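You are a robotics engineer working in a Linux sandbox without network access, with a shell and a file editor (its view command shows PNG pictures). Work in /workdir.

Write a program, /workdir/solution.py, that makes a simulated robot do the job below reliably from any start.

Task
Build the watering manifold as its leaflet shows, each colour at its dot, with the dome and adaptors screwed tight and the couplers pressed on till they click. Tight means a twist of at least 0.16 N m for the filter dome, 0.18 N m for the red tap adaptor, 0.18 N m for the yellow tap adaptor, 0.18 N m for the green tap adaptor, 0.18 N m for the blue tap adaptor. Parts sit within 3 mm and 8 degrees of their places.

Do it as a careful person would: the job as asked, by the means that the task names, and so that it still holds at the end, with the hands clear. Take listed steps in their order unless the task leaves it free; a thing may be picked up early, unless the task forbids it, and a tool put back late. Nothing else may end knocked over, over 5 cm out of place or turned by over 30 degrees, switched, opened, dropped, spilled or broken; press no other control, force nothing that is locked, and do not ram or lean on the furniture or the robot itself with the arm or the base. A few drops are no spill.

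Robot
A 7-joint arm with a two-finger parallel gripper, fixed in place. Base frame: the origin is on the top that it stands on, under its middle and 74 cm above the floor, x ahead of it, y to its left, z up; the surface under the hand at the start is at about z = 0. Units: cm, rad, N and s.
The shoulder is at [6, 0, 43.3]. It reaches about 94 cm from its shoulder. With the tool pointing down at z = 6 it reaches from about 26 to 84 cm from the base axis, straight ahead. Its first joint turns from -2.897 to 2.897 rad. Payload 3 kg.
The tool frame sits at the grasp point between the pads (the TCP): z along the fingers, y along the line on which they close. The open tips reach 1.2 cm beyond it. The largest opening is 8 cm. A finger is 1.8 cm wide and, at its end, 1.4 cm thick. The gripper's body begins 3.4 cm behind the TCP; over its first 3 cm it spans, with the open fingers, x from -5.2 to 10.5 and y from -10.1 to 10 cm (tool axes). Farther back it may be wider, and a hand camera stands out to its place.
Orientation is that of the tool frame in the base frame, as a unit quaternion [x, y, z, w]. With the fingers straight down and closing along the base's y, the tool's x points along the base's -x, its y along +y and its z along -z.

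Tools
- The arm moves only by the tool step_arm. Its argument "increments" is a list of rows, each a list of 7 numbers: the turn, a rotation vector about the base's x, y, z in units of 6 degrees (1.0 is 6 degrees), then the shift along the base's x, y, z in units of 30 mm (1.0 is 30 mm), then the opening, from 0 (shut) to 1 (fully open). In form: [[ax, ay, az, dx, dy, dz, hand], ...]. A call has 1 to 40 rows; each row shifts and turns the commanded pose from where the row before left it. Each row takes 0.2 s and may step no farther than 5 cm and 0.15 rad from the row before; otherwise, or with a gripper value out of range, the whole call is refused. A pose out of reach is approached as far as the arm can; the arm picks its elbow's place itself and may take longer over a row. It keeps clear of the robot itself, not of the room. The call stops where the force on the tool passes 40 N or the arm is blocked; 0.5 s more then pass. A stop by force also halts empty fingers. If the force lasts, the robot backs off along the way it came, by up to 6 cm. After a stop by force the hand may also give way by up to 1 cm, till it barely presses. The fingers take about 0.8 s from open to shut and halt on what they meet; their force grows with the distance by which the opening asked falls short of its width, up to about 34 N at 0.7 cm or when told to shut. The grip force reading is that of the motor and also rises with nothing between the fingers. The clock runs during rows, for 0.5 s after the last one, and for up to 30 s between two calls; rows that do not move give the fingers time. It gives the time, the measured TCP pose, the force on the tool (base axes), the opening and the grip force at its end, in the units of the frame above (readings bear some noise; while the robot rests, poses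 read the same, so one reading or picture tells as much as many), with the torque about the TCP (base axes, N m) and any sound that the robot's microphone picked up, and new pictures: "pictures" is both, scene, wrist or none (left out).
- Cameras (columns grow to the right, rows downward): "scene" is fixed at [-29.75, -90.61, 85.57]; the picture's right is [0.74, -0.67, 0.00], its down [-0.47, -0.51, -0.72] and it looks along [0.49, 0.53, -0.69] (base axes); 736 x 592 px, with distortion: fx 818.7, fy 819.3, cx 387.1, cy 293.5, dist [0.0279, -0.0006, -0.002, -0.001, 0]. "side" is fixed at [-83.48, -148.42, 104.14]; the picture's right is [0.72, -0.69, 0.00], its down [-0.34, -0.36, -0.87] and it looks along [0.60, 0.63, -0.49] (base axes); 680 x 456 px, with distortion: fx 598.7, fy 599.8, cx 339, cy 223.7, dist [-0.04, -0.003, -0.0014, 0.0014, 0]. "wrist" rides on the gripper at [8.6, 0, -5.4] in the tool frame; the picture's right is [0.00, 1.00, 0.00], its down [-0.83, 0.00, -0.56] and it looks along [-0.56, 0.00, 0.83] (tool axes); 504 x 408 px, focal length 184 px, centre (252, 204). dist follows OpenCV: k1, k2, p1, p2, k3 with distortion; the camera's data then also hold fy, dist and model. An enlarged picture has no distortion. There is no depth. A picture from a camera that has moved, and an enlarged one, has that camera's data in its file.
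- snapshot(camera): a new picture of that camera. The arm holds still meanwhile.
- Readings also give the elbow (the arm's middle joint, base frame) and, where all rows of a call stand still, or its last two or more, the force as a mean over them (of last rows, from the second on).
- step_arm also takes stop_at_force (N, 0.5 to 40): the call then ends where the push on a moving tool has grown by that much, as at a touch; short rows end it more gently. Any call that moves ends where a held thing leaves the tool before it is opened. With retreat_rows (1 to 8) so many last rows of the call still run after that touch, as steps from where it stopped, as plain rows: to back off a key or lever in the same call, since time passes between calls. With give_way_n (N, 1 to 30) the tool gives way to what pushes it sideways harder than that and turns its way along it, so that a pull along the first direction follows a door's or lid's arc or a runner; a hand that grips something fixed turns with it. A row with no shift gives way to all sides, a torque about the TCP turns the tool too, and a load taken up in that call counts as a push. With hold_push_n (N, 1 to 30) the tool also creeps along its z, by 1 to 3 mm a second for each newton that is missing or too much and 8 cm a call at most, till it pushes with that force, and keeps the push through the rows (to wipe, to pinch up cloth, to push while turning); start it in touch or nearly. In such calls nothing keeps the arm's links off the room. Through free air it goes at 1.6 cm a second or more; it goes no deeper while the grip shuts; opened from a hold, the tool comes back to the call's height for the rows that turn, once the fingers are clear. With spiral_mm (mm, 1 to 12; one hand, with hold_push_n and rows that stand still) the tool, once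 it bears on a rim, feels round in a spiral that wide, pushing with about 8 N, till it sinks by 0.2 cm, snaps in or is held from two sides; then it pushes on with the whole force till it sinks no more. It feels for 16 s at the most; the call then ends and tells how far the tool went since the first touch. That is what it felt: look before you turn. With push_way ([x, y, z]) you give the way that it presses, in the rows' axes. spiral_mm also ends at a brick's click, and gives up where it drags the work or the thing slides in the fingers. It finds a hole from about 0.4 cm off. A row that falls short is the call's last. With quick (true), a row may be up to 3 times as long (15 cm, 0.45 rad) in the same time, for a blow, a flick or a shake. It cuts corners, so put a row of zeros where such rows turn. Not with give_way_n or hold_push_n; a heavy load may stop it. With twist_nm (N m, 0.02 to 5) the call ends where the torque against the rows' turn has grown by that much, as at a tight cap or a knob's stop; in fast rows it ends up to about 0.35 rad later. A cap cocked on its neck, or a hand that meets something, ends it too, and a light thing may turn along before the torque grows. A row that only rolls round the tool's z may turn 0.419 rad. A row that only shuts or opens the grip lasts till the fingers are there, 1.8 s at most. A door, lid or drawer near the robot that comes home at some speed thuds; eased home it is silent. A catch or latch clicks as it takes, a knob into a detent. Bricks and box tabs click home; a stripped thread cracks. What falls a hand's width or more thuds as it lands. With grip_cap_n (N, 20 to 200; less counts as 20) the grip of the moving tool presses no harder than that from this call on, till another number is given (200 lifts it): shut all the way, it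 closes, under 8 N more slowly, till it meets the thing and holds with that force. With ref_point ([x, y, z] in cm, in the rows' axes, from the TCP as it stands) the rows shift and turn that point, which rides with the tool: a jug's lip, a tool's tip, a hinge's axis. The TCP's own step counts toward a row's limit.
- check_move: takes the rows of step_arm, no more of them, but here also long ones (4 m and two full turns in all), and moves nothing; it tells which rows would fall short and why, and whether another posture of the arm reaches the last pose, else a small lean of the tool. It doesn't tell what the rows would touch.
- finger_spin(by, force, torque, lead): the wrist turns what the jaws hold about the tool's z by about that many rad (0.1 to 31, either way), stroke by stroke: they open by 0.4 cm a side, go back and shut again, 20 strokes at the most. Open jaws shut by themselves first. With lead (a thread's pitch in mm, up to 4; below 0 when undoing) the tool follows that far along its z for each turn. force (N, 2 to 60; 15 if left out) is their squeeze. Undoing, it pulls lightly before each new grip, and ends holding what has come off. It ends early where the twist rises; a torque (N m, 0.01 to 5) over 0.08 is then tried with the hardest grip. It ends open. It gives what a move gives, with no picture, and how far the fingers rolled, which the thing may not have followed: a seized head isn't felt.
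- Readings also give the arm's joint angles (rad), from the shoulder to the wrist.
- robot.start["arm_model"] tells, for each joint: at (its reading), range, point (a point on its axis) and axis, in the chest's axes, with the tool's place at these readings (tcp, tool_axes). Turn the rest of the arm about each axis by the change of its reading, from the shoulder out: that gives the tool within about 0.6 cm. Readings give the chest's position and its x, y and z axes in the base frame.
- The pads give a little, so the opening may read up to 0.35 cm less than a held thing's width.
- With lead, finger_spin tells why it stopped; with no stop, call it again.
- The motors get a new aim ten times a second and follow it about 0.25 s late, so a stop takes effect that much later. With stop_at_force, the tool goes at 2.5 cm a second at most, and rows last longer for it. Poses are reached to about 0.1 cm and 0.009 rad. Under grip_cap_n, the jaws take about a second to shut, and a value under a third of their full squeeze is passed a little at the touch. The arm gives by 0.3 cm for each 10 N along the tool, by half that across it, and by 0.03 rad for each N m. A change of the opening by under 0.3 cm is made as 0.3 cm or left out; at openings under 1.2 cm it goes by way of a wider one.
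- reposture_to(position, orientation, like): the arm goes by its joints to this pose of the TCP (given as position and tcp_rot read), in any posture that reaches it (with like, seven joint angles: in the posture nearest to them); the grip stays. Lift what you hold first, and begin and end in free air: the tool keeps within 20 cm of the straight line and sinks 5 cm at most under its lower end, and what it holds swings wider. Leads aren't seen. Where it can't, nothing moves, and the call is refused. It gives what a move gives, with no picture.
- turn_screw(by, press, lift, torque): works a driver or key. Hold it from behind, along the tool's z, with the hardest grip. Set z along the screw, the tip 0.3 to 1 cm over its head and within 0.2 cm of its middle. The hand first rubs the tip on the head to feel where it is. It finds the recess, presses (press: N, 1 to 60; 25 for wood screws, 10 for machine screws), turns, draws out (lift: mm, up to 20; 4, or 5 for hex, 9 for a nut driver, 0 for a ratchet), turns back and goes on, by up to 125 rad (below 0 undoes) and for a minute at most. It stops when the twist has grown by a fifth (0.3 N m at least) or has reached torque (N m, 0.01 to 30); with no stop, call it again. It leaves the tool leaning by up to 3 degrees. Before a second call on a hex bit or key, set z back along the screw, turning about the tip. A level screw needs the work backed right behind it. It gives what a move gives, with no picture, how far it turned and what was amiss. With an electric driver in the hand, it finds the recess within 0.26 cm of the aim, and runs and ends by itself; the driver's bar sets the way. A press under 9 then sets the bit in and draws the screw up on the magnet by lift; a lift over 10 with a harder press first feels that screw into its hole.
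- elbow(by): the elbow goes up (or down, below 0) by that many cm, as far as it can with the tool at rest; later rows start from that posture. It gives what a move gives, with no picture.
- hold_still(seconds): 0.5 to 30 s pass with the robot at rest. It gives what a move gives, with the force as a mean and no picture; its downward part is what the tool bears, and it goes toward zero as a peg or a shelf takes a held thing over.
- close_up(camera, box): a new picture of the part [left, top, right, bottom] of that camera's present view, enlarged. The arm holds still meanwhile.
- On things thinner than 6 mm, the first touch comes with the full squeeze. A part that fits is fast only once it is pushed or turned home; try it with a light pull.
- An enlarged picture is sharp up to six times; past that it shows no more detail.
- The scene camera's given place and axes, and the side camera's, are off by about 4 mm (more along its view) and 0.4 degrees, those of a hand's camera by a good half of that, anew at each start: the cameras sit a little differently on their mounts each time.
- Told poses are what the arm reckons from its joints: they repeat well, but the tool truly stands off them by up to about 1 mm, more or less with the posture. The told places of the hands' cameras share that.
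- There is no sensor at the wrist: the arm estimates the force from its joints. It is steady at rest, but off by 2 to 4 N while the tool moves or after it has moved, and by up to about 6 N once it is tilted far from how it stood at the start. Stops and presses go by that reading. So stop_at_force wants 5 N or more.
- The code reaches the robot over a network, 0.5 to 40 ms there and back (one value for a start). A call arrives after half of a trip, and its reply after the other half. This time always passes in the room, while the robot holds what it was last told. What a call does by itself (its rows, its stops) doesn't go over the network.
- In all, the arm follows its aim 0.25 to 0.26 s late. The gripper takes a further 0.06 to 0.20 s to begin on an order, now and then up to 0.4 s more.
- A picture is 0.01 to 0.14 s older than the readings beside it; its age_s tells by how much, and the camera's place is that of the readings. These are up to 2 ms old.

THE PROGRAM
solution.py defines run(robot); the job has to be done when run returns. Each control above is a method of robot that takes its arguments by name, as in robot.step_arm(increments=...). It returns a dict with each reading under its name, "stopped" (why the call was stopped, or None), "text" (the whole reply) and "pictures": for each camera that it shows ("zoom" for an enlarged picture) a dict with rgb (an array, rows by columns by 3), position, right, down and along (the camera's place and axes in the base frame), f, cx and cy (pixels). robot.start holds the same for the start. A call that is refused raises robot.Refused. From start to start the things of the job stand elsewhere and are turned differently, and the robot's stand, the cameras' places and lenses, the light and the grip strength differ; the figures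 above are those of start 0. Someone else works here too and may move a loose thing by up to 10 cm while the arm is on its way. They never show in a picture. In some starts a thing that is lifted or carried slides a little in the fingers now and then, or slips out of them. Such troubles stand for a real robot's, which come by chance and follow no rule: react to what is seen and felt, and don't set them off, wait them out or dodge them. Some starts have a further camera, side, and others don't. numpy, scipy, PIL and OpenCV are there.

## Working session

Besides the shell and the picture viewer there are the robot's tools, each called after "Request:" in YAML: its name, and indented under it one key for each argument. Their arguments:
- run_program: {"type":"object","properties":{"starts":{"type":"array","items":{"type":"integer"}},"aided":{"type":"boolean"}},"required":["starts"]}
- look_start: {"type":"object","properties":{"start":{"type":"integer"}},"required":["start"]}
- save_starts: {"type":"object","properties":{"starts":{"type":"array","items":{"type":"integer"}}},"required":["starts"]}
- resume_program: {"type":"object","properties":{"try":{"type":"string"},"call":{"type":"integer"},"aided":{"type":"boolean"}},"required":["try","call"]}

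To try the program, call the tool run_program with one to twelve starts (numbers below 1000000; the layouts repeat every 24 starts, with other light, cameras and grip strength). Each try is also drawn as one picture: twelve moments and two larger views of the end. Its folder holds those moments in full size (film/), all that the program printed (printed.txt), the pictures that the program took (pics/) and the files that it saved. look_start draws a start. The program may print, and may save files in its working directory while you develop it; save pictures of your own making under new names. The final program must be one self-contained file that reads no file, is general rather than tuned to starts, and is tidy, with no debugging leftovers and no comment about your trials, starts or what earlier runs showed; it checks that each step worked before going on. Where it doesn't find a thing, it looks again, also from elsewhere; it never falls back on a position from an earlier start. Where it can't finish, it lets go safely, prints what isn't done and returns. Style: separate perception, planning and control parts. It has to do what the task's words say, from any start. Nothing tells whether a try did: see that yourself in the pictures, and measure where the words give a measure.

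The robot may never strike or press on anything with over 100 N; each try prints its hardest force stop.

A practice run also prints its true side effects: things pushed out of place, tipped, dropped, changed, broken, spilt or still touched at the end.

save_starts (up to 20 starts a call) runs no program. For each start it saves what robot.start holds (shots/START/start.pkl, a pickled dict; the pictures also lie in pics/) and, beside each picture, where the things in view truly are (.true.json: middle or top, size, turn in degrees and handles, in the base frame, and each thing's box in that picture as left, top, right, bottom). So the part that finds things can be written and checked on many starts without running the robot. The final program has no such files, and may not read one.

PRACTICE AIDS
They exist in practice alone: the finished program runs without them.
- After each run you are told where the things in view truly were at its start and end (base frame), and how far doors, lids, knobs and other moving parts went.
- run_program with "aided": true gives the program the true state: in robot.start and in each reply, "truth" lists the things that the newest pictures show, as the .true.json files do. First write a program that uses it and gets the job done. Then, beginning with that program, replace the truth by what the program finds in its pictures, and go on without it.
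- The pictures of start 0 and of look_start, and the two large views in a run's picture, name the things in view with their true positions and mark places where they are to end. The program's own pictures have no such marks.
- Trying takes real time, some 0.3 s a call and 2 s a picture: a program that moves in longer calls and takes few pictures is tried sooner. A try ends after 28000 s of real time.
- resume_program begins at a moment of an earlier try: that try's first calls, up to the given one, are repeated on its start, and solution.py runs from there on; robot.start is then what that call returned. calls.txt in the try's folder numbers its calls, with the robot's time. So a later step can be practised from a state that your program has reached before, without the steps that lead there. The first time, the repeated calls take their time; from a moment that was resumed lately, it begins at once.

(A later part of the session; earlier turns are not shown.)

```bash
cd /workdir/dev; ls; wc -l src/*.py; cat mk.sh; cat src/00_head.py src/10_kit.py
```

```text
base.py
c1.py
cal0.pkl
cal0.py
dbg.py
dims.py
e1.py
e10.py
e2.py
e3.py
e4.py
e5.py
e6.py
e7.py
e8.py
e9.py
ev.py
evh.py
last.sh
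lib.py
lib.sh
lib0.py
logs.py
m1.png
m2.png
m3.png
mk.sh
montage.py
o1.txt
o2.txt
off.py
p1.py
p2.py
p3.py
p4.py
p5.py
pic.py
src
stop2.py
sub.py
t10.py
t11.py
t12.py
t13.py
t14.py
t15.py
t16.py
t17.py
t18.py
t19.py
t2.py
t20.py
t21.py
t22.py
t23.py
t24.py
t25.py
t26.py
t27.py
t28.py
t29.py
t3.py
t30.py
t5.py
t6.py
t7.py
t8.py
t9.py
t_kin.py
truths.py
xbase.py
   137 src/00_head.py
   200 src/10_kit.py
   265 src/20_view.py
   275 src/22_parts.py
    88 src/23_stock.py
    39 src/24_eyes.py
   134 src/30_arm.py
   106 src/31_paths.py
   308 src/32_plans.py
    92 src/50_driver.py
   118 src/51_hand.py
   173 src/55_scout.py
   220 src/58_job.py
  2155 total
#!/bin/bash
cd /workdir/dev; cat src/[0-5]*.py "$@" > ../solution.py
"""Build the watering manifold: screen, dome, inserts, adaptors and couplers, in the leaflet's order.

Lengths are in cm, angles in rad unless named degrees; poses are 4 x 4 matrices in the base frame.
The file runs from geometry and the kit's shapes through perception, planning and control to the job.
"""
from contextlib import suppress
from dataclasses import dataclass, field, replace
from functools import cache, cached_property
from itertools import chain, groupby, product

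import cv2
import numpy as np
from scipy.optimize import least_squares
from scipy.spatial.transform import Rotation


class Trouble(Exception):
    """A step did not work out."""


# ======================================================================================
# Geometry
# ======================================================================================

X, Y, Z = np.eye(3)


def unit(v):
    v = np.asarray(v, float)
    return v / np.maximum(np.linalg.norm(v, axis=-1, keepdims=True), 1e-12)


def spin(axis, angle):
    """Rotation matrices about a unit axis, for one angle or an array of them."""
    angle = np.asarray(angle, float)[..., None, None]
    cross = np.cross(np.eye(3), axis)
    return np.eye(3) + np.sin(angle) * cross + (1 - np.cos(angle)) * (cross @ cross)


def pose(rotation=np.eye(3), position=(0, 0, 0)):
    rotation, position = np.asarray(rotation, float), np.asarray(position, float)
    result = np.zeros(np.broadcast_shapes(rotation.shape[:-2], position.shape[:-1]) + (4, 4))
    result[..., :3, :3], result[..., :3, 3], result[..., 3, 3] = rotation, position, 1
    return result


def flat_pose(x, y, yaw):
    return pose(spin(Z, yaw), (x, y, 0))


def axis_pose(position, axis):
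    """A pose whose z is the given axis."""
    z = unit(axis)
    y = unit(np.cross(Z, z)) if abs(z[2]) < 0.9 else unit(np.cross(z, X))
    return pose(np.column_stack([np.cross(y, z), y, z]), position)


def inverse(frame):
    back = np.swapaxes(frame[..., :3, :3], -1, -2)
    return pose(back, -(back @ frame[..., :3, 3:])[..., 0])


def carry(frame, points):
    """Points given in a frame (or in each of a stack of frames), in the frame's parent."""
    points = np.asarray(points, float)
    if frame.ndim == 2:
        return points @ frame[:3, :3].T + frame[:3, 3]
    return points @ np.swapaxes(frame[..., :3, :3], -1, -2) + frame[..., None, :3, 3]


def shifted(frame, offset):
    return pose(frame[..., :3, :3], frame[..., :3, 3] + offset)


def yaw_of(frame):
    return np.arctan2(frame[1, 0], frame[0, 0])


def angle_between(a, b):
    return np.arccos(np.clip(np.sum(unit(a) * unit(b), axis=-1), -1, 1))


def turn_between(a, b):
    """The rotation vector that takes the orientation of pose a to that of pose b."""
    return Rotation.from_matrix(b[:3, :3] @ a[:3, :3].T).as_rotvec()


def wrapped(angle):
    return (angle + np.pi) % (2 * np.pi) - np.pi


@dataclass
class Solid:
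    """A box (three half sizes) or a cylinder along z (radius and half length) about its pose."""
    pose: np.ndarray
    half: tuple
    margin: float = 0.0

    def distance(self, points):
        local = np.abs((points - self.pose[:3, 3]) @ self.pose[:3, :3])
        if len(self.half) == 2:
            local = np.stack([np.hypot(local[..., 0], local[..., 1]), local[..., 2]], axis=-1)
        beyond = local - self.half
        outside = np.sqrt(np.square(np.maximum(beyond, 0)).sum(axis=-1))
        return outside + np.minimum(beyond.max(axis=-1), 0) - self.margin

    def cuts(self, start, end):
        """Whether the straight lines from start to end pass through the solid."""
        start, end = ((points - self.pose[:3, 3]) @ self.pose[:3, :3] for points in (start, end))
        run, half = end - start + 1e-9, np.array(self.half) + self.margin
        sides = slice(0, 3) if len(half) == 3 else slice(2, 3)
        shares = np.stack([(sign * half[-(sides.stop - sides.start):] - start[..., sides]) / run[..., sides]
                           for sign in (-1, 1)])
        enter, leave = shares.min(axis=0).max(axis=-1), shares.max(axis=0).min(axis=-1)
        if len(half) == 2:
            square = np.sum(run[..., :2] ** 2, axis=-1)
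            nearest = -np.sum(start[..., :2] * run[..., :2], axis=-1) / square
            room = half[0] ** 2 - np.sum((start[..., :2] + nearest[..., None] * run[..., :2]) ** 2, axis=-1)
            chord = np.sign(room) * np.sqrt(np.abs(room) / square)
            enter, leave = np.maximum(enter, nearest - chord), np.minimum(leave, nearest + chord)
        return np.maximum(enter, 0) < np.minimum(leave, 1)


def ring(radius, z, count):
    angles = np.linspace(0, 2 * np.pi, count, endpoint=False)
    return np.column_stack([radius * np.cos(angles), radius * np.sin(angles), np.full(count, z)])


def box(frame, low, high, margin=0.0):
    low, high = np.array(low, float), np.array(high, float)
    return Solid(frame @ pose(position=(low + high) / 2), tuple((high - low) / 2), margin)


def post(frame, radius, bottom, top, x=0.0, y=0.0, margin=0.0):
    return Solid(frame @ pose(position=(x, y, (bottom + top) / 2)), (radius, (top - bottom) / 2), margin)


# ======================================================================================
# The kit and the bench
# ======================================================================================

COLOURS = ('red', 'yellow', 'green', 'blue')


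@dataclass(eq=False)
class Shape:
    """A turned part. Its outline runs from the middle of its bottom round to that of its top,
    as (radius, height, paint of the face that starts there); 'own' is the part's own colour."""
    name: str
    outline: tuple
    rests: tuple        # tilts of the axis, in degrees, at which it stays put on the bench
    stack: tuple        # cylinders that enclose it, each as radius, bottom and top
    barrel: tuple       # bottom and top of the stretch that is gripped from the side
    hold: float         # height of the TCP over the part's bottom when it is held from above
    girth: float        # width between the pads when it is held so
    squeeze: float = 200.0  # cap on the grip, in N

    @cached_property
    def profile(self):
        return np.array([corner[:2] for corner in self.outline], float)

    @cached_property
    def length(self):
        return self.profile[:, 1].max()

    @cached_property
    def radius(self):
        return self.profile[:, 0].max()

    @cached_property
    def middle(self):
        return np.array([0, 0, self.length / 2])

    @cached_property
    def hull(self):
        return np.vstack([ring(radius, z, 12) for radius, z in self.profile if radius > 0])

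    def fits_grip(self, width):
        return abs(width - self.girth) < 0.35

    def resting(self, place, tilt, heading, level=0.0):
        """The pose with its middle over a place, its axis tilted towards a heading, on a level surface."""
        axis = spin(Z, heading) @ (np.sin(tilt), 0, np.cos(tilt))
        lowest = np.min((self.profile[:, 1] - self.length / 2) * np.cos(tilt) - self.profile[:, 0] * np.sin(tilt))
        return axis_pose(np.array([*place[:2], level - lowest]) - self.length / 2 * axis, axis)


SCREEN = Shape('filter screen', (
    (0, 0, 'light'), (1.12, 0, 'light'), (1.25, 0.15, 'orange'), (1.25, 0.6, 'grey'), (1.25, 2.8, 'orange'),
    (1.25, 3.2, 'grey'), (1.25, 5.4, 'orange'), (1.25, 5.85, 'light'), (1.12, 6.0, 'light'), (0, 6.0, None)),
    rests=(0, 90), stack=((1.25, 0, 6.0),), barrel=(0.2, 5.8), hold=5.2, girth=2.45, squeeze=20.0)
DOME = Shape('filter dome', (
    (0, 1.5, 'dim'), (2.05, 1.5, 'black'), (2.05, 0, 'black'), (2.4, 0, 'black'), (2.4, 1.6, 'black'),
    (2.3, 1.7, 'pale'), (2.3, 6.1, 'pale'), (2.0, 6.4, 'pale'), (0, 6.4, None)),
    rests=(0, 90, 180), stack=((2.4, 0, 6.4),), barrel=(1.7, 6.1), hold=5.0, girth=4.7, squeeze=20.0)
INSERT = Shape('flow insert', (
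    (0, 0, 'white'), (0.62, 0, 'white'), (0.72, 0.1, 'white'), (0.72, 1.15, 'white'), (1.1, 1.15, 'white'),
    (1.1, 1.45, 'white'), (0.65, 1.45, 'white'), (0.65, 2.4, 'white'), (0.57, 2.5, 'white'), (0, 2.5, None)),
    rests=(0, 71, 116, 180), stack=((0.72, 0, 1.15), (1.1, 1.15, 1.45), (0.65, 1.45, 2.5)), barrel=(1.15, 1.45),
    hold=2.95, girth=1.2)
ADAPTOR = Shape('tap adaptor', (
    (0, 2.0, 'own'), (1.3, 2.0, 'own'), (1.3, 0, 'own'), (1.6, 0, 'own'), (1.6, 2.5, 'own'), (1.48, 2.7, 'own'),
    (0.78, 2.7, 'own'), (0.78, 4.25, 'black'), (0.78, 4.5, 'own'), (0.78, 4.7, 'own'), (0.55, 5.0, 'own'),
    (0, 5.0, None)),
    rests=(0, 90), stack=((1.6, 0, 2.7), (0.78, 2.7, 5.0)), barrel=(0.0, 2.5), hold=2.3, girth=3.1)
COUPLER = Shape('hose coupler', (
    (0, 2.3, 'dim'), (0.9, 2.3, 'own'), (0.9, 0, 'own'), (1.5, 0, 'own'), (1.5, 2.4, 'own'), (1.36, 2.4, 'grey'),
    (1.36, 3.7, 'grey'), (0.8, 4.35, 'grey'), (0.36, 4.35, 'grey'), (0.42, 5.45, 'grey'), (0.3, 6.0, 'grey'),
    (0, 6.0, None)),
    rests=(0, 90), stack=((1.5, 0, 4.0), (0.55, 4.0, 6.0)), barrel=(0.0, 2.4), hold=3.75, girth=2.6)


@dataclass(eq=False)
class Part:
    shape: Shape
    colour: str
    pose: np.ndarray
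    match: float = 1.0      # how well it agreed with the picture

    @property
    def axis(self):
        return self.pose[:3, 2]

    @property
    def middle(self):
        return carry(self.pose, self.shape.middle)

    @property
    def tilt(self):
        return angle_between(self.axis, Z)

    def solids(self, margin=0.0):
        return [post(self.pose, *cylinder, margin=margin) for cylinder in self.shape.stack]


# The manifold's frame lies under its middle, x running from the filter to the last outlet.
PLATE_TOP = 1.5
RIM_HEIGHT = 7.5
HOUSING_X = -13.5
OUTLET_SPACING = 6.5
OUTLET_X = -6.0 + OUTLET_SPACING * np.arange(4)
DOTS = np.array([(x, -4.0, PLATE_TOP) for x in OUTLET_X])
DOT_RADIUS = 1.1

# The bench's frame lies at the middle of the leaflet's foot, y pointing behind the leaflet.
LEAFLET_WIDTH, LEAFLET_HEIGHT, LEAFLET_LEAN = 42.0, 29.7, 0.47
BENCH_HALF_WIDTH, BENCH_FRONT, BENCH_BACK = 55.0, -58.0, 19.0
BLOCK_HEIGHT = 1.8
BENCH_TOP = box(pose(), (-300, -300, -50), (300, 300, 0))


def leaflet_face(bench):
    """A frame in the leaflet's face: x along its foot, y up its slope, z towards the reader."""
    return bench @ pose(spin(X, np.pi / 2 - LEAFLET_LEAN))


@dataclass(eq=False)
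class Seat:
    """A place on the manifold. The heights are those of the part's bottom."""
    shape: Shape
    colour: str
    x: float
    home: float         # when it is home
    entered: float      # it has found its bore or thread if it gets this far down
    mouth: float        # where it first meets anything
    fastening: str      # 'drop', 'press', 'screw' or 'click'
    twist: float = 0.0  # N m that count as tight
    filled: bool = False    # its part is on it
    done: bool = False      # and is home and fast

    def __str__(self):
        owner = self.colour or ('' if self.x == HOUSING_X else f'outlet {list(OUTLET_X).index(self.x) + 1}')
        return f'{owner} {self.shape.name}'.strip()


def seats_in_order(dot_colours):
    outlets = list(zip(OUTLET_X, dot_colours))
    return ([Seat(SCREEN, None, HOUSING_X, 6.0, 6.3, RIM_HEIGHT, 'drop'),
             Seat(DOME, None, HOUSING_X, 6.3, 7.15, 12.0, 'screw', 0.16)]
            + [Seat(INSERT, None, x, 6.35, 7.1, RIM_HEIGHT, 'press') for x, _ in outlets]
            + [Seat(ADAPTOR, colour, x, 6.4, 7.15, 8.9, 'screw', 0.18) for x, colour in outlets]
            + [Seat(COUPLER, colour, x, 9.1, 9.8, 11.4, 'click') for x, colour in outlets])


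@dataclass
class World:
    """What is known of the bench and of the things on it."""
    manifold: np.ndarray
    bench: np.ndarray
    block: Solid = None
    loose: list = field(default_factory=list)
    seats: list = field(default_factory=list)

    def on_seat(self, seat, bottom=None):
        frame = self.manifold @ pose(position=(seat.x, 0, seat.home if bottom is None else bottom))
        return Part(seat.shape, seat.colour, frame)

    def leaflet(self):
        half = LEAFLET_WIDTH / 2
        return box(leaflet_face(self.bench), (-half, 0, -9), (half, LEAFLET_HEIGHT, 0), margin=0.5)

    def walls(self):
        return [box(self.bench, (-300, BENCH_BACK, 0), (300, 300, 300)),
                box(self.bench, (-300, -300, 0), (-BENCH_HALF_WIDTH, 300, 300)),
                box(self.bench, (BENCH_HALF_WIDTH, -300, 0), (300, 300, 60))]

    def plate(self):
        return box(self.manifold, (-18, -5.5, 0), (18, 5.5, PLATE_TOP))

    def pipework(self, without=None):
        """The manifold above its plate, with the parts that are on it."""
        frame = self.manifold
        return ([box(frame, (-18, -1.9, PLATE_TOP), (16.8, 1.9, 5.5)),
                 post(frame, 2.3, PLATE_TOP, 5.9, x=HOUSING_X), post(frame, 1.95, 5.9, RIM_HEIGHT, x=HOUSING_X)]
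                + [post(frame, 1.3, 5.5, RIM_HEIGHT, x=x) for x in OUTLET_X]
                + [solid for seat in self.seats if seat.filled and seat is not without
                   for solid in self.on_seat(seat).solids()])

    def solids(self, without=None):
        """Everything that stands on the bench or round it, but for one loose part or that of one seat."""
        return (self.walls() + [self.leaflet(), self.plate()] + self.pipework(without) + [self.block] * bool(self.block)
                + [solid for part in self.loose if part is not without for solid in part.solids()])

    def tallest(self):
        return max([RIM_HEIGHT] + [seat.home + seat.shape.length for seat in self.seats if seat.filled])

    def level_at(self, place):
        """The height of the surface under a place: the manifold's plate, the block or the bench."""
        for solid, height in ((self.plate(), PLATE_TOP), (self.block, BLOCK_HEIGHT)):
            if solid and solid.distance(np.array([*place[:2], 1.0])) < 0:
                return height
        return 0.0

    def parts_for(self, seat):
        return [part for part in self.loose if part.shape is seat.shape and part.colour == seat.colour]
```

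```bash
cd /workdir/dev; cat src/50_driver.py src/51_hand.py
```

```text
# ======================================================================================
# Control
# ======================================================================================

ROW_TIME = 0.2
ROW_SHIFT = 3.0
ROW_TURN = np.radians(6)
STILL = np.zeros(6)


def line_rows(start, goal, speed):
    """Rows that lead straight from one pose to another."""
    shift, turn = goal[:3, 3] - start[:3, 3], turn_between(start, goal)
    count = min(int(max(np.linalg.norm(shift) / (speed * ROW_TIME), np.linalg.norm(turn) / 0.1)) + 1, 40)
    return [np.r_[turn / ROW_TURN, shift / ROW_SHIFT] / count] * count


def roll_rows(tool, angle):
    """Rows that only roll the tool round its own z."""
    count = int(abs(angle) / 0.27) + 1
    return [np.r_[tool[:3, 2] * angle / ROW_TURN, 0, 0, 0] / count] * count


class Driver:
    """Moves the arm and the fingers, and keeps the newest readings."""

    def __init__(self, robot):
        self.robot = robot
        self.sounds = ''
        self.note(robot.start)
        self.opening = self.width

    def note(self, reply, aim=None):
        """Take in a reply; `aim` is the commanded pose, from which the next rows count."""
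        self.reply = reply
        self.sounds += str(reply.get('heard') or '')
        self.tool = pose(Rotation.from_quat(reply['tcp_rot']).as_matrix(), reply['position'])
        self.joints = np.array(reply['joint angles'], float)
        self.force = np.array(reply.get('mean force', reply['force']), float)
        self.twist = float(reply['wrist_torque'][2])
        self.width = float(reply['width'])
        self.aim = aim if aim is not None and not reply['stopped'] else self.tool
        return reply['stopped']

    def step(self, rows, aim, openings=None, **options):
        """Run rows, at the present opening or at one for each; returns why they were stopped, or None."""
        openings = openings or [self.opening] * len(rows)
        self.opening = openings[-1]
        increments = np.column_stack([rows, np.clip(np.array(openings) / FULL_OPENING, 0, 1)])
        try:
            return self.note(self.robot.step_arm(increments=increments.tolist(), **options), aim)
        except self.robot.Refused as refusal:
            raise Trouble(f'a move was refused: {refusal}') from None

    def rest(self, rows=1):
        self.step([STILL] * rows, self.aim)

    def set_opening(self, opening, **options):
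        self.step([STILL], self.aim, [opening], **options)

    def move(self, goal, speed=10.0, **options):
        shift = goal[:3, 3] - self.aim[:3, 3]
        stopped = self.step(line_rows(self.aim, goal, speed), goal, **options)
        if stopped and "on the row's line" in self.reply['text']:
            self.aim = shifted(goal, unit(shift) * ((self.tool[:3, 3] - goal[:3, 3]) @ unit(shift)))
        return stopped

    def roll(self, angle, **options):
        return self.step(roll_rows(self.aim, angle), self.aim @ pose(spin(Z, angle)), **options)

    def follow(self, way, longest_leg=1.6):
        """Go through postures, in legs short enough to stay close to the checked way."""
        for goal in way:
            legs = int(np.abs(goal - self.joints).max() / longest_leg) + 1
            for joints in np.linspace(self.joints, goal, legs + 1)[1:]:
                self.go_by_joints(joints)

    def go_by_joints(self, joints):
        tool = tool_pose(joints)
        try:
            stopped = self.note(self.robot.reposture_to(
                position=tool[:3, 3].tolist(), like=joints.tolist(),
                orientation=Rotation.from_matrix(tool[:3, :3]).as_quat().tolist()), tool)
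        except self.robot.Refused:
            leg = np.abs(joints - self.joints).max()
            if leg > 0.2:
                return self.follow([joints], 0.6 * leg)
            stopped = self.move(tool)
        if stopped:
            raise Trouble(f'the arm was stopped on its way: {stopped}')


class Hand(Driver):
    """What the robot does by feel."""

    TOUCH = 6.0         # N
    GIVE = 0.03         # cm a newton along the tool; half of that across it
    PITCH = 0.2         # of the threads
    STROKES_HOME = 12   # that it takes to run a part down its thread

    def __init__(self, robot):
        super().__init__(robot)
        self.held = None    # the part in the fingers, in the tool's frame

    def travel(self, planner, joints):
        load = self.held and carry(self.held.pose, self.held.shape.hull)
        try:
            self.follow(planner.way(self.joints, joints, round(self.width, 1), load), 0.5 if self.held else 1.6)
            self.rest()
        finally:
            self.check_hold()

    def go(self, goal, speed=10.0):
        """A straight move on which nothing should be met."""
        stopped = self.move(goal, speed)
        self.check_hold()
        if stopped:
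            raise Trouble(f'the hand was stopped: {stopped}')

    def rise(self, height):
        self.go(shifted(self.aim, max(height - self.aim[2, 3], 0) * Z))

    def check_hold(self):
        if self.held and (self.width < 0.4 or 'left the tool' in str(self.reply['stopped'])):
            self.held = None
            raise Trouble('the part slipped out of the fingers')

    def touch(self, goal, expected=0.0):
        """Move gently till something is met, within `expected` of the goal if all is well. Returns the way left."""
        left = np.inf
        while self.move(goal, 2.5, stop_at_force=self.TOUCH):
            self.check_hold()
            before, left = left, np.linalg.norm(goal[:3, 3] - self.tool[:3, 3])
            if left < expected or before - left < 0.25:
                return left
        self.check_hold()
        return 0.0

    def shut_on(self, shape):
        self.set_opening(0.0, grip_cap_n=shape.squeeze)
        self.await_grip(shape)

    def await_grip(self, shape):
        for _ in range(2):
            if self.width > 2 * shape.radius + 0.1:
                self.rest(3)

    def let_go(self, opening):
        self.held = None
        self.set_opening(opening)

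    def regrip(self, tool, shape):
        """Open, move and roll to a pose nearby, and take hold of the part there."""
        self.held = None
        angle = turn_between(self.aim, tool) @ tool[:3, 2]
        rows = [STILL] + line_rows(self.aim, tool @ pose(spin(Z, -angle)), 4.0) + roll_rows(tool, angle) + [STILL] * 2
        stopped = self.step(rows, tool, [release_for(shape)] * (len(rows) - 1) + [0.0], grip_cap_n=shape.squeeze)
        self.await_grip(shape)
        if stopped or not shape.fits_grip(self.width):
            raise Trouble('the fingers do not find the part on its seat')

    def feel_for_bore(self):
        self.step([STILL] * 3, None, hold_push_n=8.0, spiral_mm=4.0)
        self.check_hold()

    def press(self, until):
        """Push down in steps, yielding sideways, till `until` holds or the push is as hard as the arm allows."""
        self.rest(2)
        idle, push, start = self.force, 0.0, self.aim
        while not until(push) and push < 33 and start[2, 3] - self.aim[2, 3] < 3:
            sideways = (self.force - idle) * (1, 1, 0) * self.GIVE / 3
            if self.move(shifted(self.aim, sideways - min(0.2, (36 - push) * self.GIVE) * Z)):
                break
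            push = self.force[2] - idle[2]
        self.move(self.tool)

    def shove(self):
        """A push that ends at the arm's own force limit."""
        self.move(shifted(self.aim, -2.5 * Z), 2.0)
        self.move(self.tool)

    def resists_pull(self):
        self.rest(2)
        start, idle = self.aim, self.force
        self.move(shifted(start, 14 * self.GIVE * Z))
        self.rest(2)
        pull = idle[2] - self.force[2]
        self.move(start)
        return pull > 7

    def screw(self, home, seat):
        """Run a part down its thread and on till the fingers slip on it; whether the twist then shows it tight.

        `home` is the tool's pose at the start of a stroke once the part is home."""
        idle, twists = [], []
        for count in range(self.STROKES_HOME + 10):
            left = max(self.STROKES_HOME - count - 1, 0) * STROKE * self.PITCH / (2 * np.pi)
            self.regrip(shifted(home, left * Z), seat.shape)
            if count < self.STROKES_HOME:
                self.roll(STROKE, twist_nm=0.5)
                idle.append(self.twist)
                continue
            for _ in range(6):
                self.roll(STROKE / 6)
                twists.append(self.twist - np.median(idle))
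                if len(twists) >= 5 and np.mean(twists[-5:]) > 0.9 * seat.twist and max(twists[-5:]) > 1.4 * seat.twist:
                    return True
        return False
```

```bash
cd /workdir/dev; cat src/58_job.py
```

```text
class Builder:
    """Fills the seats step by step, and starts a part afresh whenever something goes wrong."""

    TROUBLES = 8        # that a seat may give before it is given up
    MOVES = 6           # of a part before it is on its seat

    def __init__(self, hand, planner, scout):
        self.hand, self.planner, self.scout, self.world = hand, planner, scout, planner.world
        self.last_seen = self.world.manifold[:3, 3]

    def build(self):
        for _, step in groupby(self.world.seats, key=lambda seat: seat.shape):
            waiting = [(seat, 0) for seat in step if not seat.done]
            while waiting:
                seat, troubles = waiting.pop(0)
                self.planner.whim = 0.7 * troubles
                try:
                    self.fill(seat)
                except Trouble as trouble:
                    if troubles == self.TROUBLES:
                        raise Trouble(f'{seat}: {trouble}') from None
                    self.recover()
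                    waiting.insert(0 if troubles % 3 < 2 else len(waiting), (seat, troubles + 1))

    def fill(self, seat):
        hand = self.hand
        if not seat.filled:
            self.fetch(seat)
        visit = self.approach(seat)
        home = pose(visit.tool[:3, :3] @ DOWN, self.world.on_seat(seat).pose[:3, 3])
        grip = home @ pose(DOWN, seat.shape.hold * Z)
        hand.sounds = ''
        if seat.filled:
            self.reach_for(seat, grip, visit.hover[2, 3])
        else:
            hand.held = self.scout.in_hand()
            self.lower(seat, home @ inverse(hand.held.pose), visit.hover[2, 3])
        fast = self.fasten(seat, grip)
        hand.let_go(release_for(seat.shape))
        hand.rise(visit.hover[2, 3] + 1)
        if self.scout.height_over_seat(seat) > 0.35 or not fast:
            raise Trouble('the part is not home')
        seat.done = True

    def fetch(self, seat):
        """Get a part for this seat into the fingers, upright and held from above."""
        for _ in range(self.MOVES):
            move = self.next_move(seat)
            if self.pick(move):
                if not move.place:
                    return
                self.set_down(move.place, move.opening)
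        raise Trouble('the part cannot be stood up')

    def next_move(self, seat):
        """The next move of a part for this seat, or else of a neighbour that is in its way."""
        parts = self.scout.find(seat, self.last_seen)
        if not parts:
            raise Trouble('the part is nowhere to be seen')
        parts.sort(key=lambda part: np.linalg.norm(part.middle - self.world.on_seat(seat).middle))
        moves = (self.planner.move_for(part, self.hand.joints) for part in parts)
        place = parts[0].middle
        neighbours = sorted(self.world.loose, key=lambda part: np.linalg.norm(part.middle - place))[1:4]
        clearing = (self.planner.move_aside(part, self.hand.joints, away_from=place) for part in neighbours
                    if np.linalg.norm(part.middle - place) < 16)
        move = next(filter(None, chain(moves, clearing)), None)
        self.last_seen = move.part.middle if move else place
        if move is None:
            raise Trouble('the part cannot be grasped')
        return move

    def pick(self, move):
        """Take up a part; False if it turns out not to lie as planned."""
        hand, planned = self.hand, move.part
        hand.let_go(move.opening)
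        hand.travel(self.planner, move.pick.joints)
        part = self.scout.recheck(planned)
        if not part or np.linalg.norm(part.middle - planned.middle) > 0.6 or angle_between(part.axis, planned.axis) > 0.2:
            return False
        turn = np.arcsin(np.cross(planned.axis, part.axis)[2] / max(np.sin(part.tilt) ** 2, 0.5))
        tool = pose(spin(Z, turn), part.middle) @ shifted(move.pick.tool, -planned.middle)
        lift = move.pick.hover[:3, 3] - move.pick.tool[:3, 3]
        hand.go(shifted(tool, 0.85 * lift))
        if hand.touch(tool, expected=0.3) > 0.3:
            hand.go(shifted(tool, lift))
            raise Trouble('the hand met something on its way down')
        hand.shut_on(part.shape)
        if hand.width < 0.4 or not (move.place or part.shape.fits_grip(hand.width)):
            hand.let_go(move.opening)
            hand.go(shifted(tool, lift))
            raise Trouble('the fingers did not get hold of the part')
        self.world.loose.remove(part)
        held = inverse(hand.tool) @ part.pose
        hand.held = replace(part, pose=shifted(held, -carry(held, part.shape.middle)[1] * Y))
        hand.go(shifted(tool, lift), speed=6.0)
        return True

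    def set_down(self, visit, opening):
        hand = self.hand
        hand.travel(self.planner, visit.joints)
        lift = visit.hover[:3, 3] - visit.tool[:3, 3]
        hand.go(shifted(visit.tool, 0.6 * lift))
        if hand.touch(shifted(visit.tool, -0.8 * Z), expected=1.3) > 2.3:
            hand.go(visit.hover)
            raise Trouble('the part met something on its way down')
        hand.check_hold()
        part = replace(hand.held, pose=hand.tool @ hand.held.pose)
        tilt = min(np.radians(part.shape.rests), key=lambda rest: abs(rest - part.tilt))
        self.world.loose.append(replace(part, pose=part.shape.resting(part.middle, tilt, np.arctan2(*part.axis[1::-1]))))
        hand.let_go(opening)
        hand.go(shifted(hand.aim, lift))

    def approach(self, seat):
        """Go over a seat, and follow the manifold if it has been moved."""
        for _ in range(4):
            visit = self.planner.seat_visit(seat, self.hand.joints)
            self.hand.travel(self.planner, visit.joints)
            if self.scout.check_manifold(seat.shape) < 1.0:
                return visit
        raise Trouble('the dots cannot be made out')

    def reach_for(self, seat, grip, hover):
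        """Take hold again of a part that is on its seat."""
        hand = self.hand
        hand.let_go(open_for(seat.shape))
        tool = shifted(grip, max(self.scout.height_over_seat(seat), 0) * Z)
        hand.go(shifted(tool, (hover - tool[2, 3]) * Z))
        if hand.touch(tool, expected=0.3) > 0.3:
            raise Trouble('the hand met something on its way down')
        hand.regrip(tool, seat.shape)

    def lower(self, seat, tool, hover):
        """Bring the held part into its bore or onto its thread; `tool` is the pose in which it would be home."""
        hand = self.hand

        def height():
            return seat.home + hand.tool[2, 3] - tool[2, 3]

        hand.go(shifted(tool, (hover - tool[2, 3]) * Z))
        hand.go(shifted(tool, (seat.mouth + 1.0 - seat.home) * Z))
        hand.touch(shifted(tool, -0.5 * Z), expected=seat.entered - seat.home + 0.5)
        if seat.entered < height() < seat.mouth + 0.5:
            hand.feel_for_bore()
        if height() > seat.entered:
            hand.rise(hover)
            raise Trouble('the part does not go in')
        seat.filled, hand.held = True, None

    def fasten(self, seat, grip):
        """Screw or press home the part on a seat; whether that was felt to work."""
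        hand = self.hand
        if seat.fastening == 'screw':
            return hand.screw(grip, seat)
        if seat.fastening == 'press':
            hand.press(until=lambda push: push > 30)
            if hand.tool[2, 3] > grip[2, 3] - 0.1:
                hand.shove()
            return hand.tool[2, 3] < grip[2, 3] + 0.1
        if seat.fastening == 'click':
            hand.press(until=lambda push: 'snap' in hand.sounds)
            if 'snap' not in hand.sounds:
                hand.shove()
            return 'snap' in hand.sounds or hand.resists_pull()
        return True

    def put_away(self):
        """Set down whatever the hand holds, at a free place."""
        hand = self.hand
        if hand.held:
            part = replace(hand.held, pose=hand.tool @ hand.held.pose)
            tilt = min(np.radians(part.shape.rests), key=lambda rest: abs(rest - part.tilt))
            grasps = Grasps(hand.tool[None], np.zeros(1), open_for(part.shape), tilt)
            place = self.planner.place_for(part, grasps, Visit(hand.tool, hand.tool, hand.joints, 0.0))
            if place:
                self.set_down(place, grasps.opening)

    def recover(self):
        """Get the hand free and clear, and see how things lie where it was."""
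        hand = self.hand
        if hand.held is None and hand.opening == 0:
            self.last_seen = hand.tool[:3, 3]
        with suppress(Trouble):
            self.free_hand()
            self.scout.look_round(self.last_seen)

    def free_hand(self):
        hand = self.hand
        for _ in range(4):
            try:
                self.put_away()
            except Trouble:
                self.last_seen = hand.tool[:3, 3]
            self.planner.whim += 1.0 * bool(hand.held)
        if hand.held:
            self.last_seen = hand.tool[:3, 3]
            hand.touch(shifted(hand.aim, -hand.aim[2, 3] * Z))
        hand.let_go(max(hand.opening, min(hand.width + 1.0, FULL_OPENING)))
        hand.rise(min(hand.tool[2, 3] + LIFT, self.world.tallest() + 3))


def run(robot):
    hand, builder = Hand(robot), None
    eyes, kinematics = Eyes(robot, hand.tool), Kinematics(robot.start['arm_model'])
    try:
        hand.rise(36)
        planner = Planner(kinematics, eyes, first_sight(robot, eyes, hand, kinematics))
        scout = Scout(eyes, hand, planner)
        scout.learn_manifold()
        scout.survey()
        builder = Builder(hand, planner, scout)
        builder.build()
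        print('The manifold is built.')
    except Trouble as trouble:
        left = ', '.join(str(seat) for seat in builder.world.seats if not seat.done) if builder else 'everything'
        print(f'Stopped, because {trouble}. Not done: {left}.')
        if builder:
            with suppress(Trouble):
                builder.free_hand()
    with suppress(Trouble):
        hand.rise(26)
```

```bash
cd /workdir/dev; cat src/30_arm.py src/31_paths.py
```

```text
# ======================================================================================
# Planning: the arm's kinematics and what it may touch
# ======================================================================================

SHOULDER = np.array([6.0, 0.0, 43.3])
UPPER_ARM = np.array([8.25, 0.0, 31.6])
FOREARM = np.array([-8.25, 0.0, 38.4])
WRIST_TO_TCP = np.array([-8.8, 0.0, 20.7])
JOINT_AXES = (Z, Y, Z, Y, Z, Y, Z)
FULL_OPENING = 8.0

# Spheres that cover the links: (link, joint they are measured from, offset, radius).
LINK_SPHERES = (
    [(2, 0, (0, 0, z), 6.5) for z in (12, 19, 26)]
    + [(2, 1, (0, y, 0), 6.5) for y in (-5, 5)]
    + [(4, 2, (0, 0, z), 6.2) for z in (-31, -25, -19)]
    + [(4, 2, (0, y, z), 4.2) for y in (-6, 6) for z in (-14, -8)]
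    + [(5, 2, (0, y, 0), 5.2) for y in (-6, 0, 6)]
    + [(5, 2, (-8.8, 0, z), 4.8) for z in (-4, 0, 4, 7.5)]
    + [(5, 2, (-4.4, y, 0), 4.5) for y in (-2, 2)])
LINK_RADII = np.array([sphere[3] for sphere in LINK_SPHERES])
OUTER_LINKS = np.array([sphere[1] == 2 and sphere[2][2] > -15 for sphere in LINK_SPHERES])

STAND = [box(pose(), (-19.8, -13.3, 6.8), (14.5, 22.2, 10.0)),
         post(pose(), 12.5, 0.0, 7.0),
         post(pose(), 4.0, 10.0, 150.0, x=-16.0, y=18.0)]
TRUNK = [box(pose(), (-10.0, -9.5, 10.0), (8.0, 9.5, 22.0)),
         post(pose(), 7.3, 10.0, 32.0, x=SHOULDER[0]),
         post(pose(), 11.5, 33.0, 50.0, x=SHOULDER[0])]
BODY = STAND + TRUNK


def forward(joints):
    """The links' rotations, the places of shoulder, elbow and wrist, and the tool's pose."""
    joints = np.asarray(joints, float)
    rotations = [spin(Z, joints[..., 0])]
    for i in range(1, 7):
        rotations.append(rotations[-1] @ spin(JOINT_AXES[i], joints[..., i]))
    elbow = SHOULDER + rotations[2] @ UPPER_ARM
    wrist = elbow + rotations[3] @ FOREARM
    return rotations, (SHOULDER, elbow, wrist), pose(rotations[6], wrist + rotations[5] @ WRIST_TO_TCP)


def tool_pose(joints):
    return forward(joints)[2]


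def postures(tools, rolls):
    """Joint angles for n tool poses and m angles of the last joint: (n, 4 m, 7), nan where none."""
    last = np.broadcast_to(rolls, (len(tools), np.shape(rolls)[-1]))
    link6 = tools[:, None, :3, :3] @ spin(Z, -last)
    reach = tools[:, None, :3, 3] - link6 @ WRIST_TO_TCP - SHOULDER
    upper, fore = np.linalg.norm(UPPER_ARM), np.linalg.norm(FOREARM)
    kink = np.arctan2(UPPER_ARM[0], UPPER_ARM[2]) - np.arctan2(FOREARM[0], FOREARM[2])
    in6 = np.einsum('nmij,nmi->nmj', link6, reach)
    found = []
    with np.errstate(invalid='ignore'):
        q4 = kink + np.arccos((np.sum(reach ** 2, axis=-1) - upper ** 2 - fore ** 2) / (2 * upper * fore))
        in4 = spin(Y, -q4) @ UPPER_ARM + FOREARM
        swing = np.arccos(in4[..., 2] / np.hypot(in6[..., 0], in6[..., 2]))
    for side in (1, -1):
        q6 = wrapped(side * swing - np.arctan2(in6[..., 0], in6[..., 2]))
        in5 = (spin(Y, q6) @ in6[..., None])[..., 0]
        q5 = wrapped(np.arctan2(0, in4[..., 0]) - np.arctan2(in5[..., 1], in5[..., 0]))
        link3 = link6 @ spin(Y, -q6) @ spin(Z, -q5) @ spin(Y, -q4)
        for lean in (1, -1):
            q1 = np.arctan2(lean * link3[..., 1, 2], lean * link3[..., 0, 2])
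            q2 = lean * np.arccos(np.clip(link3[..., 2, 2], -1, 1))
            q3 = np.arctan2(lean * link3[..., 2, 1], -lean * link3[..., 2, 0])
            found.append(np.stack([q1, q2, q3, q4, q5, q6, last], axis=-1))
    return np.concatenate(found, axis=1)


def lattice(low, high, step):
    """Points on the faces of a box."""
    axes = [np.linspace(a, b, max(2, int(np.ceil((b - a) / step)) + 1)) for a, b in zip(low, high)]
    points = np.array(list(product(*axes)))
    return points[(np.isclose(points, low) | np.isclose(points, high)).any(axis=1)]


@cache
def hand_pieces(opening):
    """The two fingers, the palm, and the fittings and camera beside it, as point sets in the tool frame."""
    tip = lattice((-0.95, 0, -0.55), (0.95, 1.45, 1.2), 0.9)
    shank = np.vstack([lattice((-1.0, y, z), (1.0, y + 0.8, z), 1.0) for y, z in ((1.2, -1.4), (1.8, -2.3), (1.8, -3.2))])
    finger = np.vstack([tip, shank]) + (0, opening / 2, 0)
    palm = np.vstack([lattice((-1.9, -10.1, -3.4), (1.9, 10.1, -3.4), 1.05)]
                     + [lattice((-x, -10.2, z), (x, 10.2, z), 1.9) for x, z in ((2.25, -5.5), (2.55, -8), (2.85, -11))])
    camera = carry(pose(spin(Y, -0.6), (9.3, 0, -6.65)), lattice((-1.3,) * 3, (1.3,) * 3, 1.3))
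    return [finger, finger * (1, -1, 1), palm, camera,
            lattice((-5.2, -2.0, -8.3), (-2.9, 2.0, -4.5), 1.35),
            np.linspace((3.0, 0, -9.0), (8.0, 0, -6.8), 5),
            lattice((-3.5, -9.0, -15.0), (3.5, 10.4, -11.5), 3.3)]


def clearance(points, solids, radii=0.0):
    """The least distance from each of n point clouds (n, m, 3) to the solids."""
    least = np.full(len(points), np.inf)
    middle = points.mean(axis=1)
    spread = np.max(np.linalg.norm(points - middle[:, None], axis=-1) + radii, axis=1)
    for solid in solids:
        near = solid.distance(middle) - spread < np.minimum(least, 6.0)
        if near.any():
            least[near] = np.minimum(least[near], (solid.distance(points[near]) - radii).min(axis=1))
    return np.minimum(least, 6.0)


def hand_clearance(tools, opening, solids):
    """The least distance from the hand to the solids, for a stack of tool poses of any shape."""
    flat = tools.reshape(-1, 4, 4)
    gaps = [clearance(carry(flat, piece), solids) for piece in hand_pieces(opening)]
    return np.min(gaps, axis=0).reshape(tools.shape[:-2])


def hand_solids(tool, opening):
    """The fingers and the palm, as things that hide what lies behind them."""
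    fingers = [((-0.95, 0, -0.55), (0.95, 1.45, 1.2)), ((-1.05, 0.3, -3.4), (1.05, 2.6, -0.55))]
    return [box(tool, (-2.0, -10.2, -6.0), (2.0, 10.2, -3.4))] + [
        box(tool @ pose(spin(Z, side)) @ pose(position=(0, opening / 2, 0)), low, high, margin=0.05)
        for side in (0, np.pi) for low, high in fingers]


def link_centres(joints):
    rotations, anchors, _ = forward(joints)
    return np.stack([anchors[joint] + rotations[link] @ np.array(offset, float)
                     for link, joint, offset, _ in LINK_SPHERES], axis=-2)


def arm_clearance(joints, solids):
    centres = link_centres(joints)
    return np.minimum(clearance(centres, solids + STAND + [BENCH_TOP], LINK_RADII),
                      clearance(centres[:, OUTER_LINKS], TRUNK, LINK_RADII[OUTER_LINKS]))


class Kinematics:
    """Chooses postures for tool poses and finds free ways between postures."""

    LIMIT_MARGIN = 0.07
    ARM_MARGIN = 1.0

    def __init__(self, arm_model):
        self.low, self.high = np.array(arm_model['range'], float).T

    def strain(self, joints):
        """How awkward a posture is; infinite beyond the joints' ends."""
        room = np.minimum(joints - self.low, self.high - joints) - self.LIMIT_MARGIN
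        cost = (np.sum(np.square(np.maximum(0.35 - room, 0) / 0.28), axis=-1)
                + 0.25 * joints[..., 2] ** 2 + 0.3 * joints[..., 4] ** 2
                + 6 * np.maximum(-0.45 - joints[..., 1], 0) + 2 * np.maximum(0.9 - joints[..., 3], 0))
        with np.errstate(invalid='ignore'):
            return np.where((room > 0).all(axis=-1) & (joints[..., 3] > 0.62), cost, np.inf)

    def solve(self, strokes, solids, near=None, pull=0.15, roll=0.0):
        """The best postures along each stroke of tool poses (n, k, 4, 4), and their cost.

        They leave the last joint room to roll on by `roll`."""
        count, length = strokes.shape[:2]
        rolls = np.arange(self.low[6], self.high[6] - roll, 0.06)
        joints = postures(strokes.reshape(-1, 4, 4), rolls).reshape(count, length, 4 * len(rolls), 7).swapaxes(1, 2)
        cost = self.strain(joints).max(axis=2)
        if length > 1:
            cost = cost + 3 * np.maximum(np.abs(np.diff(joints, axis=2)).max(axis=(2, 3)) - 0.35, 0)
        if near is not None:
            cost = cost + pull * np.linalg.norm(joints[:, :, 0] - near, axis=-1)
        cost = np.nan_to_num(cost, nan=np.inf, posinf=np.inf)
        best, best_cost = np.zeros((count, length, 7)), np.full(count, np.inf)
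        for choice in np.argsort(cost, axis=1).T[:24:2]:
            unsolved = np.flatnonzero(np.isinf(best_cost) & np.isfinite(cost[np.arange(count), choice]))
            if not len(unsolved):
                break
            tried = joints[unsolved, choice[unsolved]]
            free = arm_clearance(tried.reshape(-1, 7), solids).reshape(-1, length).min(axis=1) > self.ARM_MARGIN
            best[unsolved[free]] = tried[free]
            best_cost[unsolved[free]] = cost[unsolved[free], choice[unsolved[free]]]
        return best, best_cost

    def leg_is_free(self, start, goal, solids, layer, opening, load):
        """Whether the straight way between two postures keeps clear, easing off near its ends."""
        joints = np.linspace(start, goal, int(np.abs(goal - start).max() / 0.03) + 3)
        tools = tool_pose(joints)
        from_start, to_goal = (np.linalg.norm(tools[:, :3, 3] - end[:3, 3], axis=1) for end in tools[[0, -1]])

        def keeps(gap, wanted, rise=0.15):
            eased = np.minimum(gap[0] + rise * from_start, gap[-1] + rise * to_goal) - 0.25
            return (gap >= np.minimum(wanted, eased)).all()

        return (keeps(hand_clearance(tools, opening, [layer]), 1.0, 0.05) and keeps(arm_clearance(joints, solids), 1.5)
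                and keeps(hand_clearance(tools, opening, solids + BODY), 2.0)
                and (load is None or keeps(clearance(carry(tools, load), solids + BODY + [layer]), 2.0)))

    def raised(self, joints, height, solids, inward=0.0):
        """A posture near the given one with the tool at a height, and drawn in towards the shoulder."""
        tool = tool_pose(joints)
        outward = (tool[:3, 3] - SHOULDER) * (1, 1, 0)
        radius = np.linalg.norm(outward)
        goal = shifted(tool, max(height - tool[2, 3], 0) * Z + inward * (38 - radius) * unit(outward))
        found, cost = self.solve(goal[None, None], solids, near=joints, pull=3.0)
        return found[0, 0] if np.isfinite(cost[0]) else None

    def way(self, start, goal, solids, layer, opening, load=None):
        """Postures that lead from start to goal, as low as the things on the bench allow; or None."""
        def free(a, b):
            return self.leg_is_free(a, b, solids, layer, opening, load)

        def roomy(joints):
            return (joints is not None and np.isfinite(self.strain(joints))
                    and hand_clearance(tool_pose(joints), opening, solids + BODY + [layer]) > 1.0
                    and arm_clearance(joints[None], solids)[0] > self.ARM_MARGIN)

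        if free(start, goal):
            return [goal]
        trees = [[start]], [[goal]]
        for side, via in self.vias(start, goal, solids):
            if not roomy(via):
                continue
            branches = sorted(trees[side], key=lambda branch: self.length(branch + [via]))
            branch = next((branch + [via] for branch in branches[:5] if free(branch[-1], via)), None)
            if branch is None:
                continue
            trees[side].append(branch)
            for way in sorted((branch + other[::-1] for other in trees[1 - side]), key=self.length)[:5]:
                if free(via, way[len(branch)]):
                    return way[::1 - 2 * side][1:]
        return None

    def vias(self, start, goal, solids):
        """Postures to go by, each with the end (0 or 1) that it is tried from: above the ends, then anywhere."""
        for height, inward in product((12, 16, 21, 27, 34, 42), (0.0, 0.6)):
            yield from enumerate(self.raised(end, height, solids, inward) for end in (start, goal))
            yield 0, self.raised((start + goal) / 2, height, solids, inward)
        chance = np.random.default_rng(0)
        for count in range(400):
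            via = start + chance.uniform(-0.1, 1.1, 7) * (goal - start) + chance.normal(0, 0.15 + count / 800, 7)
            yield count % 2, via

    @staticmethod
    def length(way):
        return np.linalg.norm(np.diff(way, axis=0), axis=1).sum()
```

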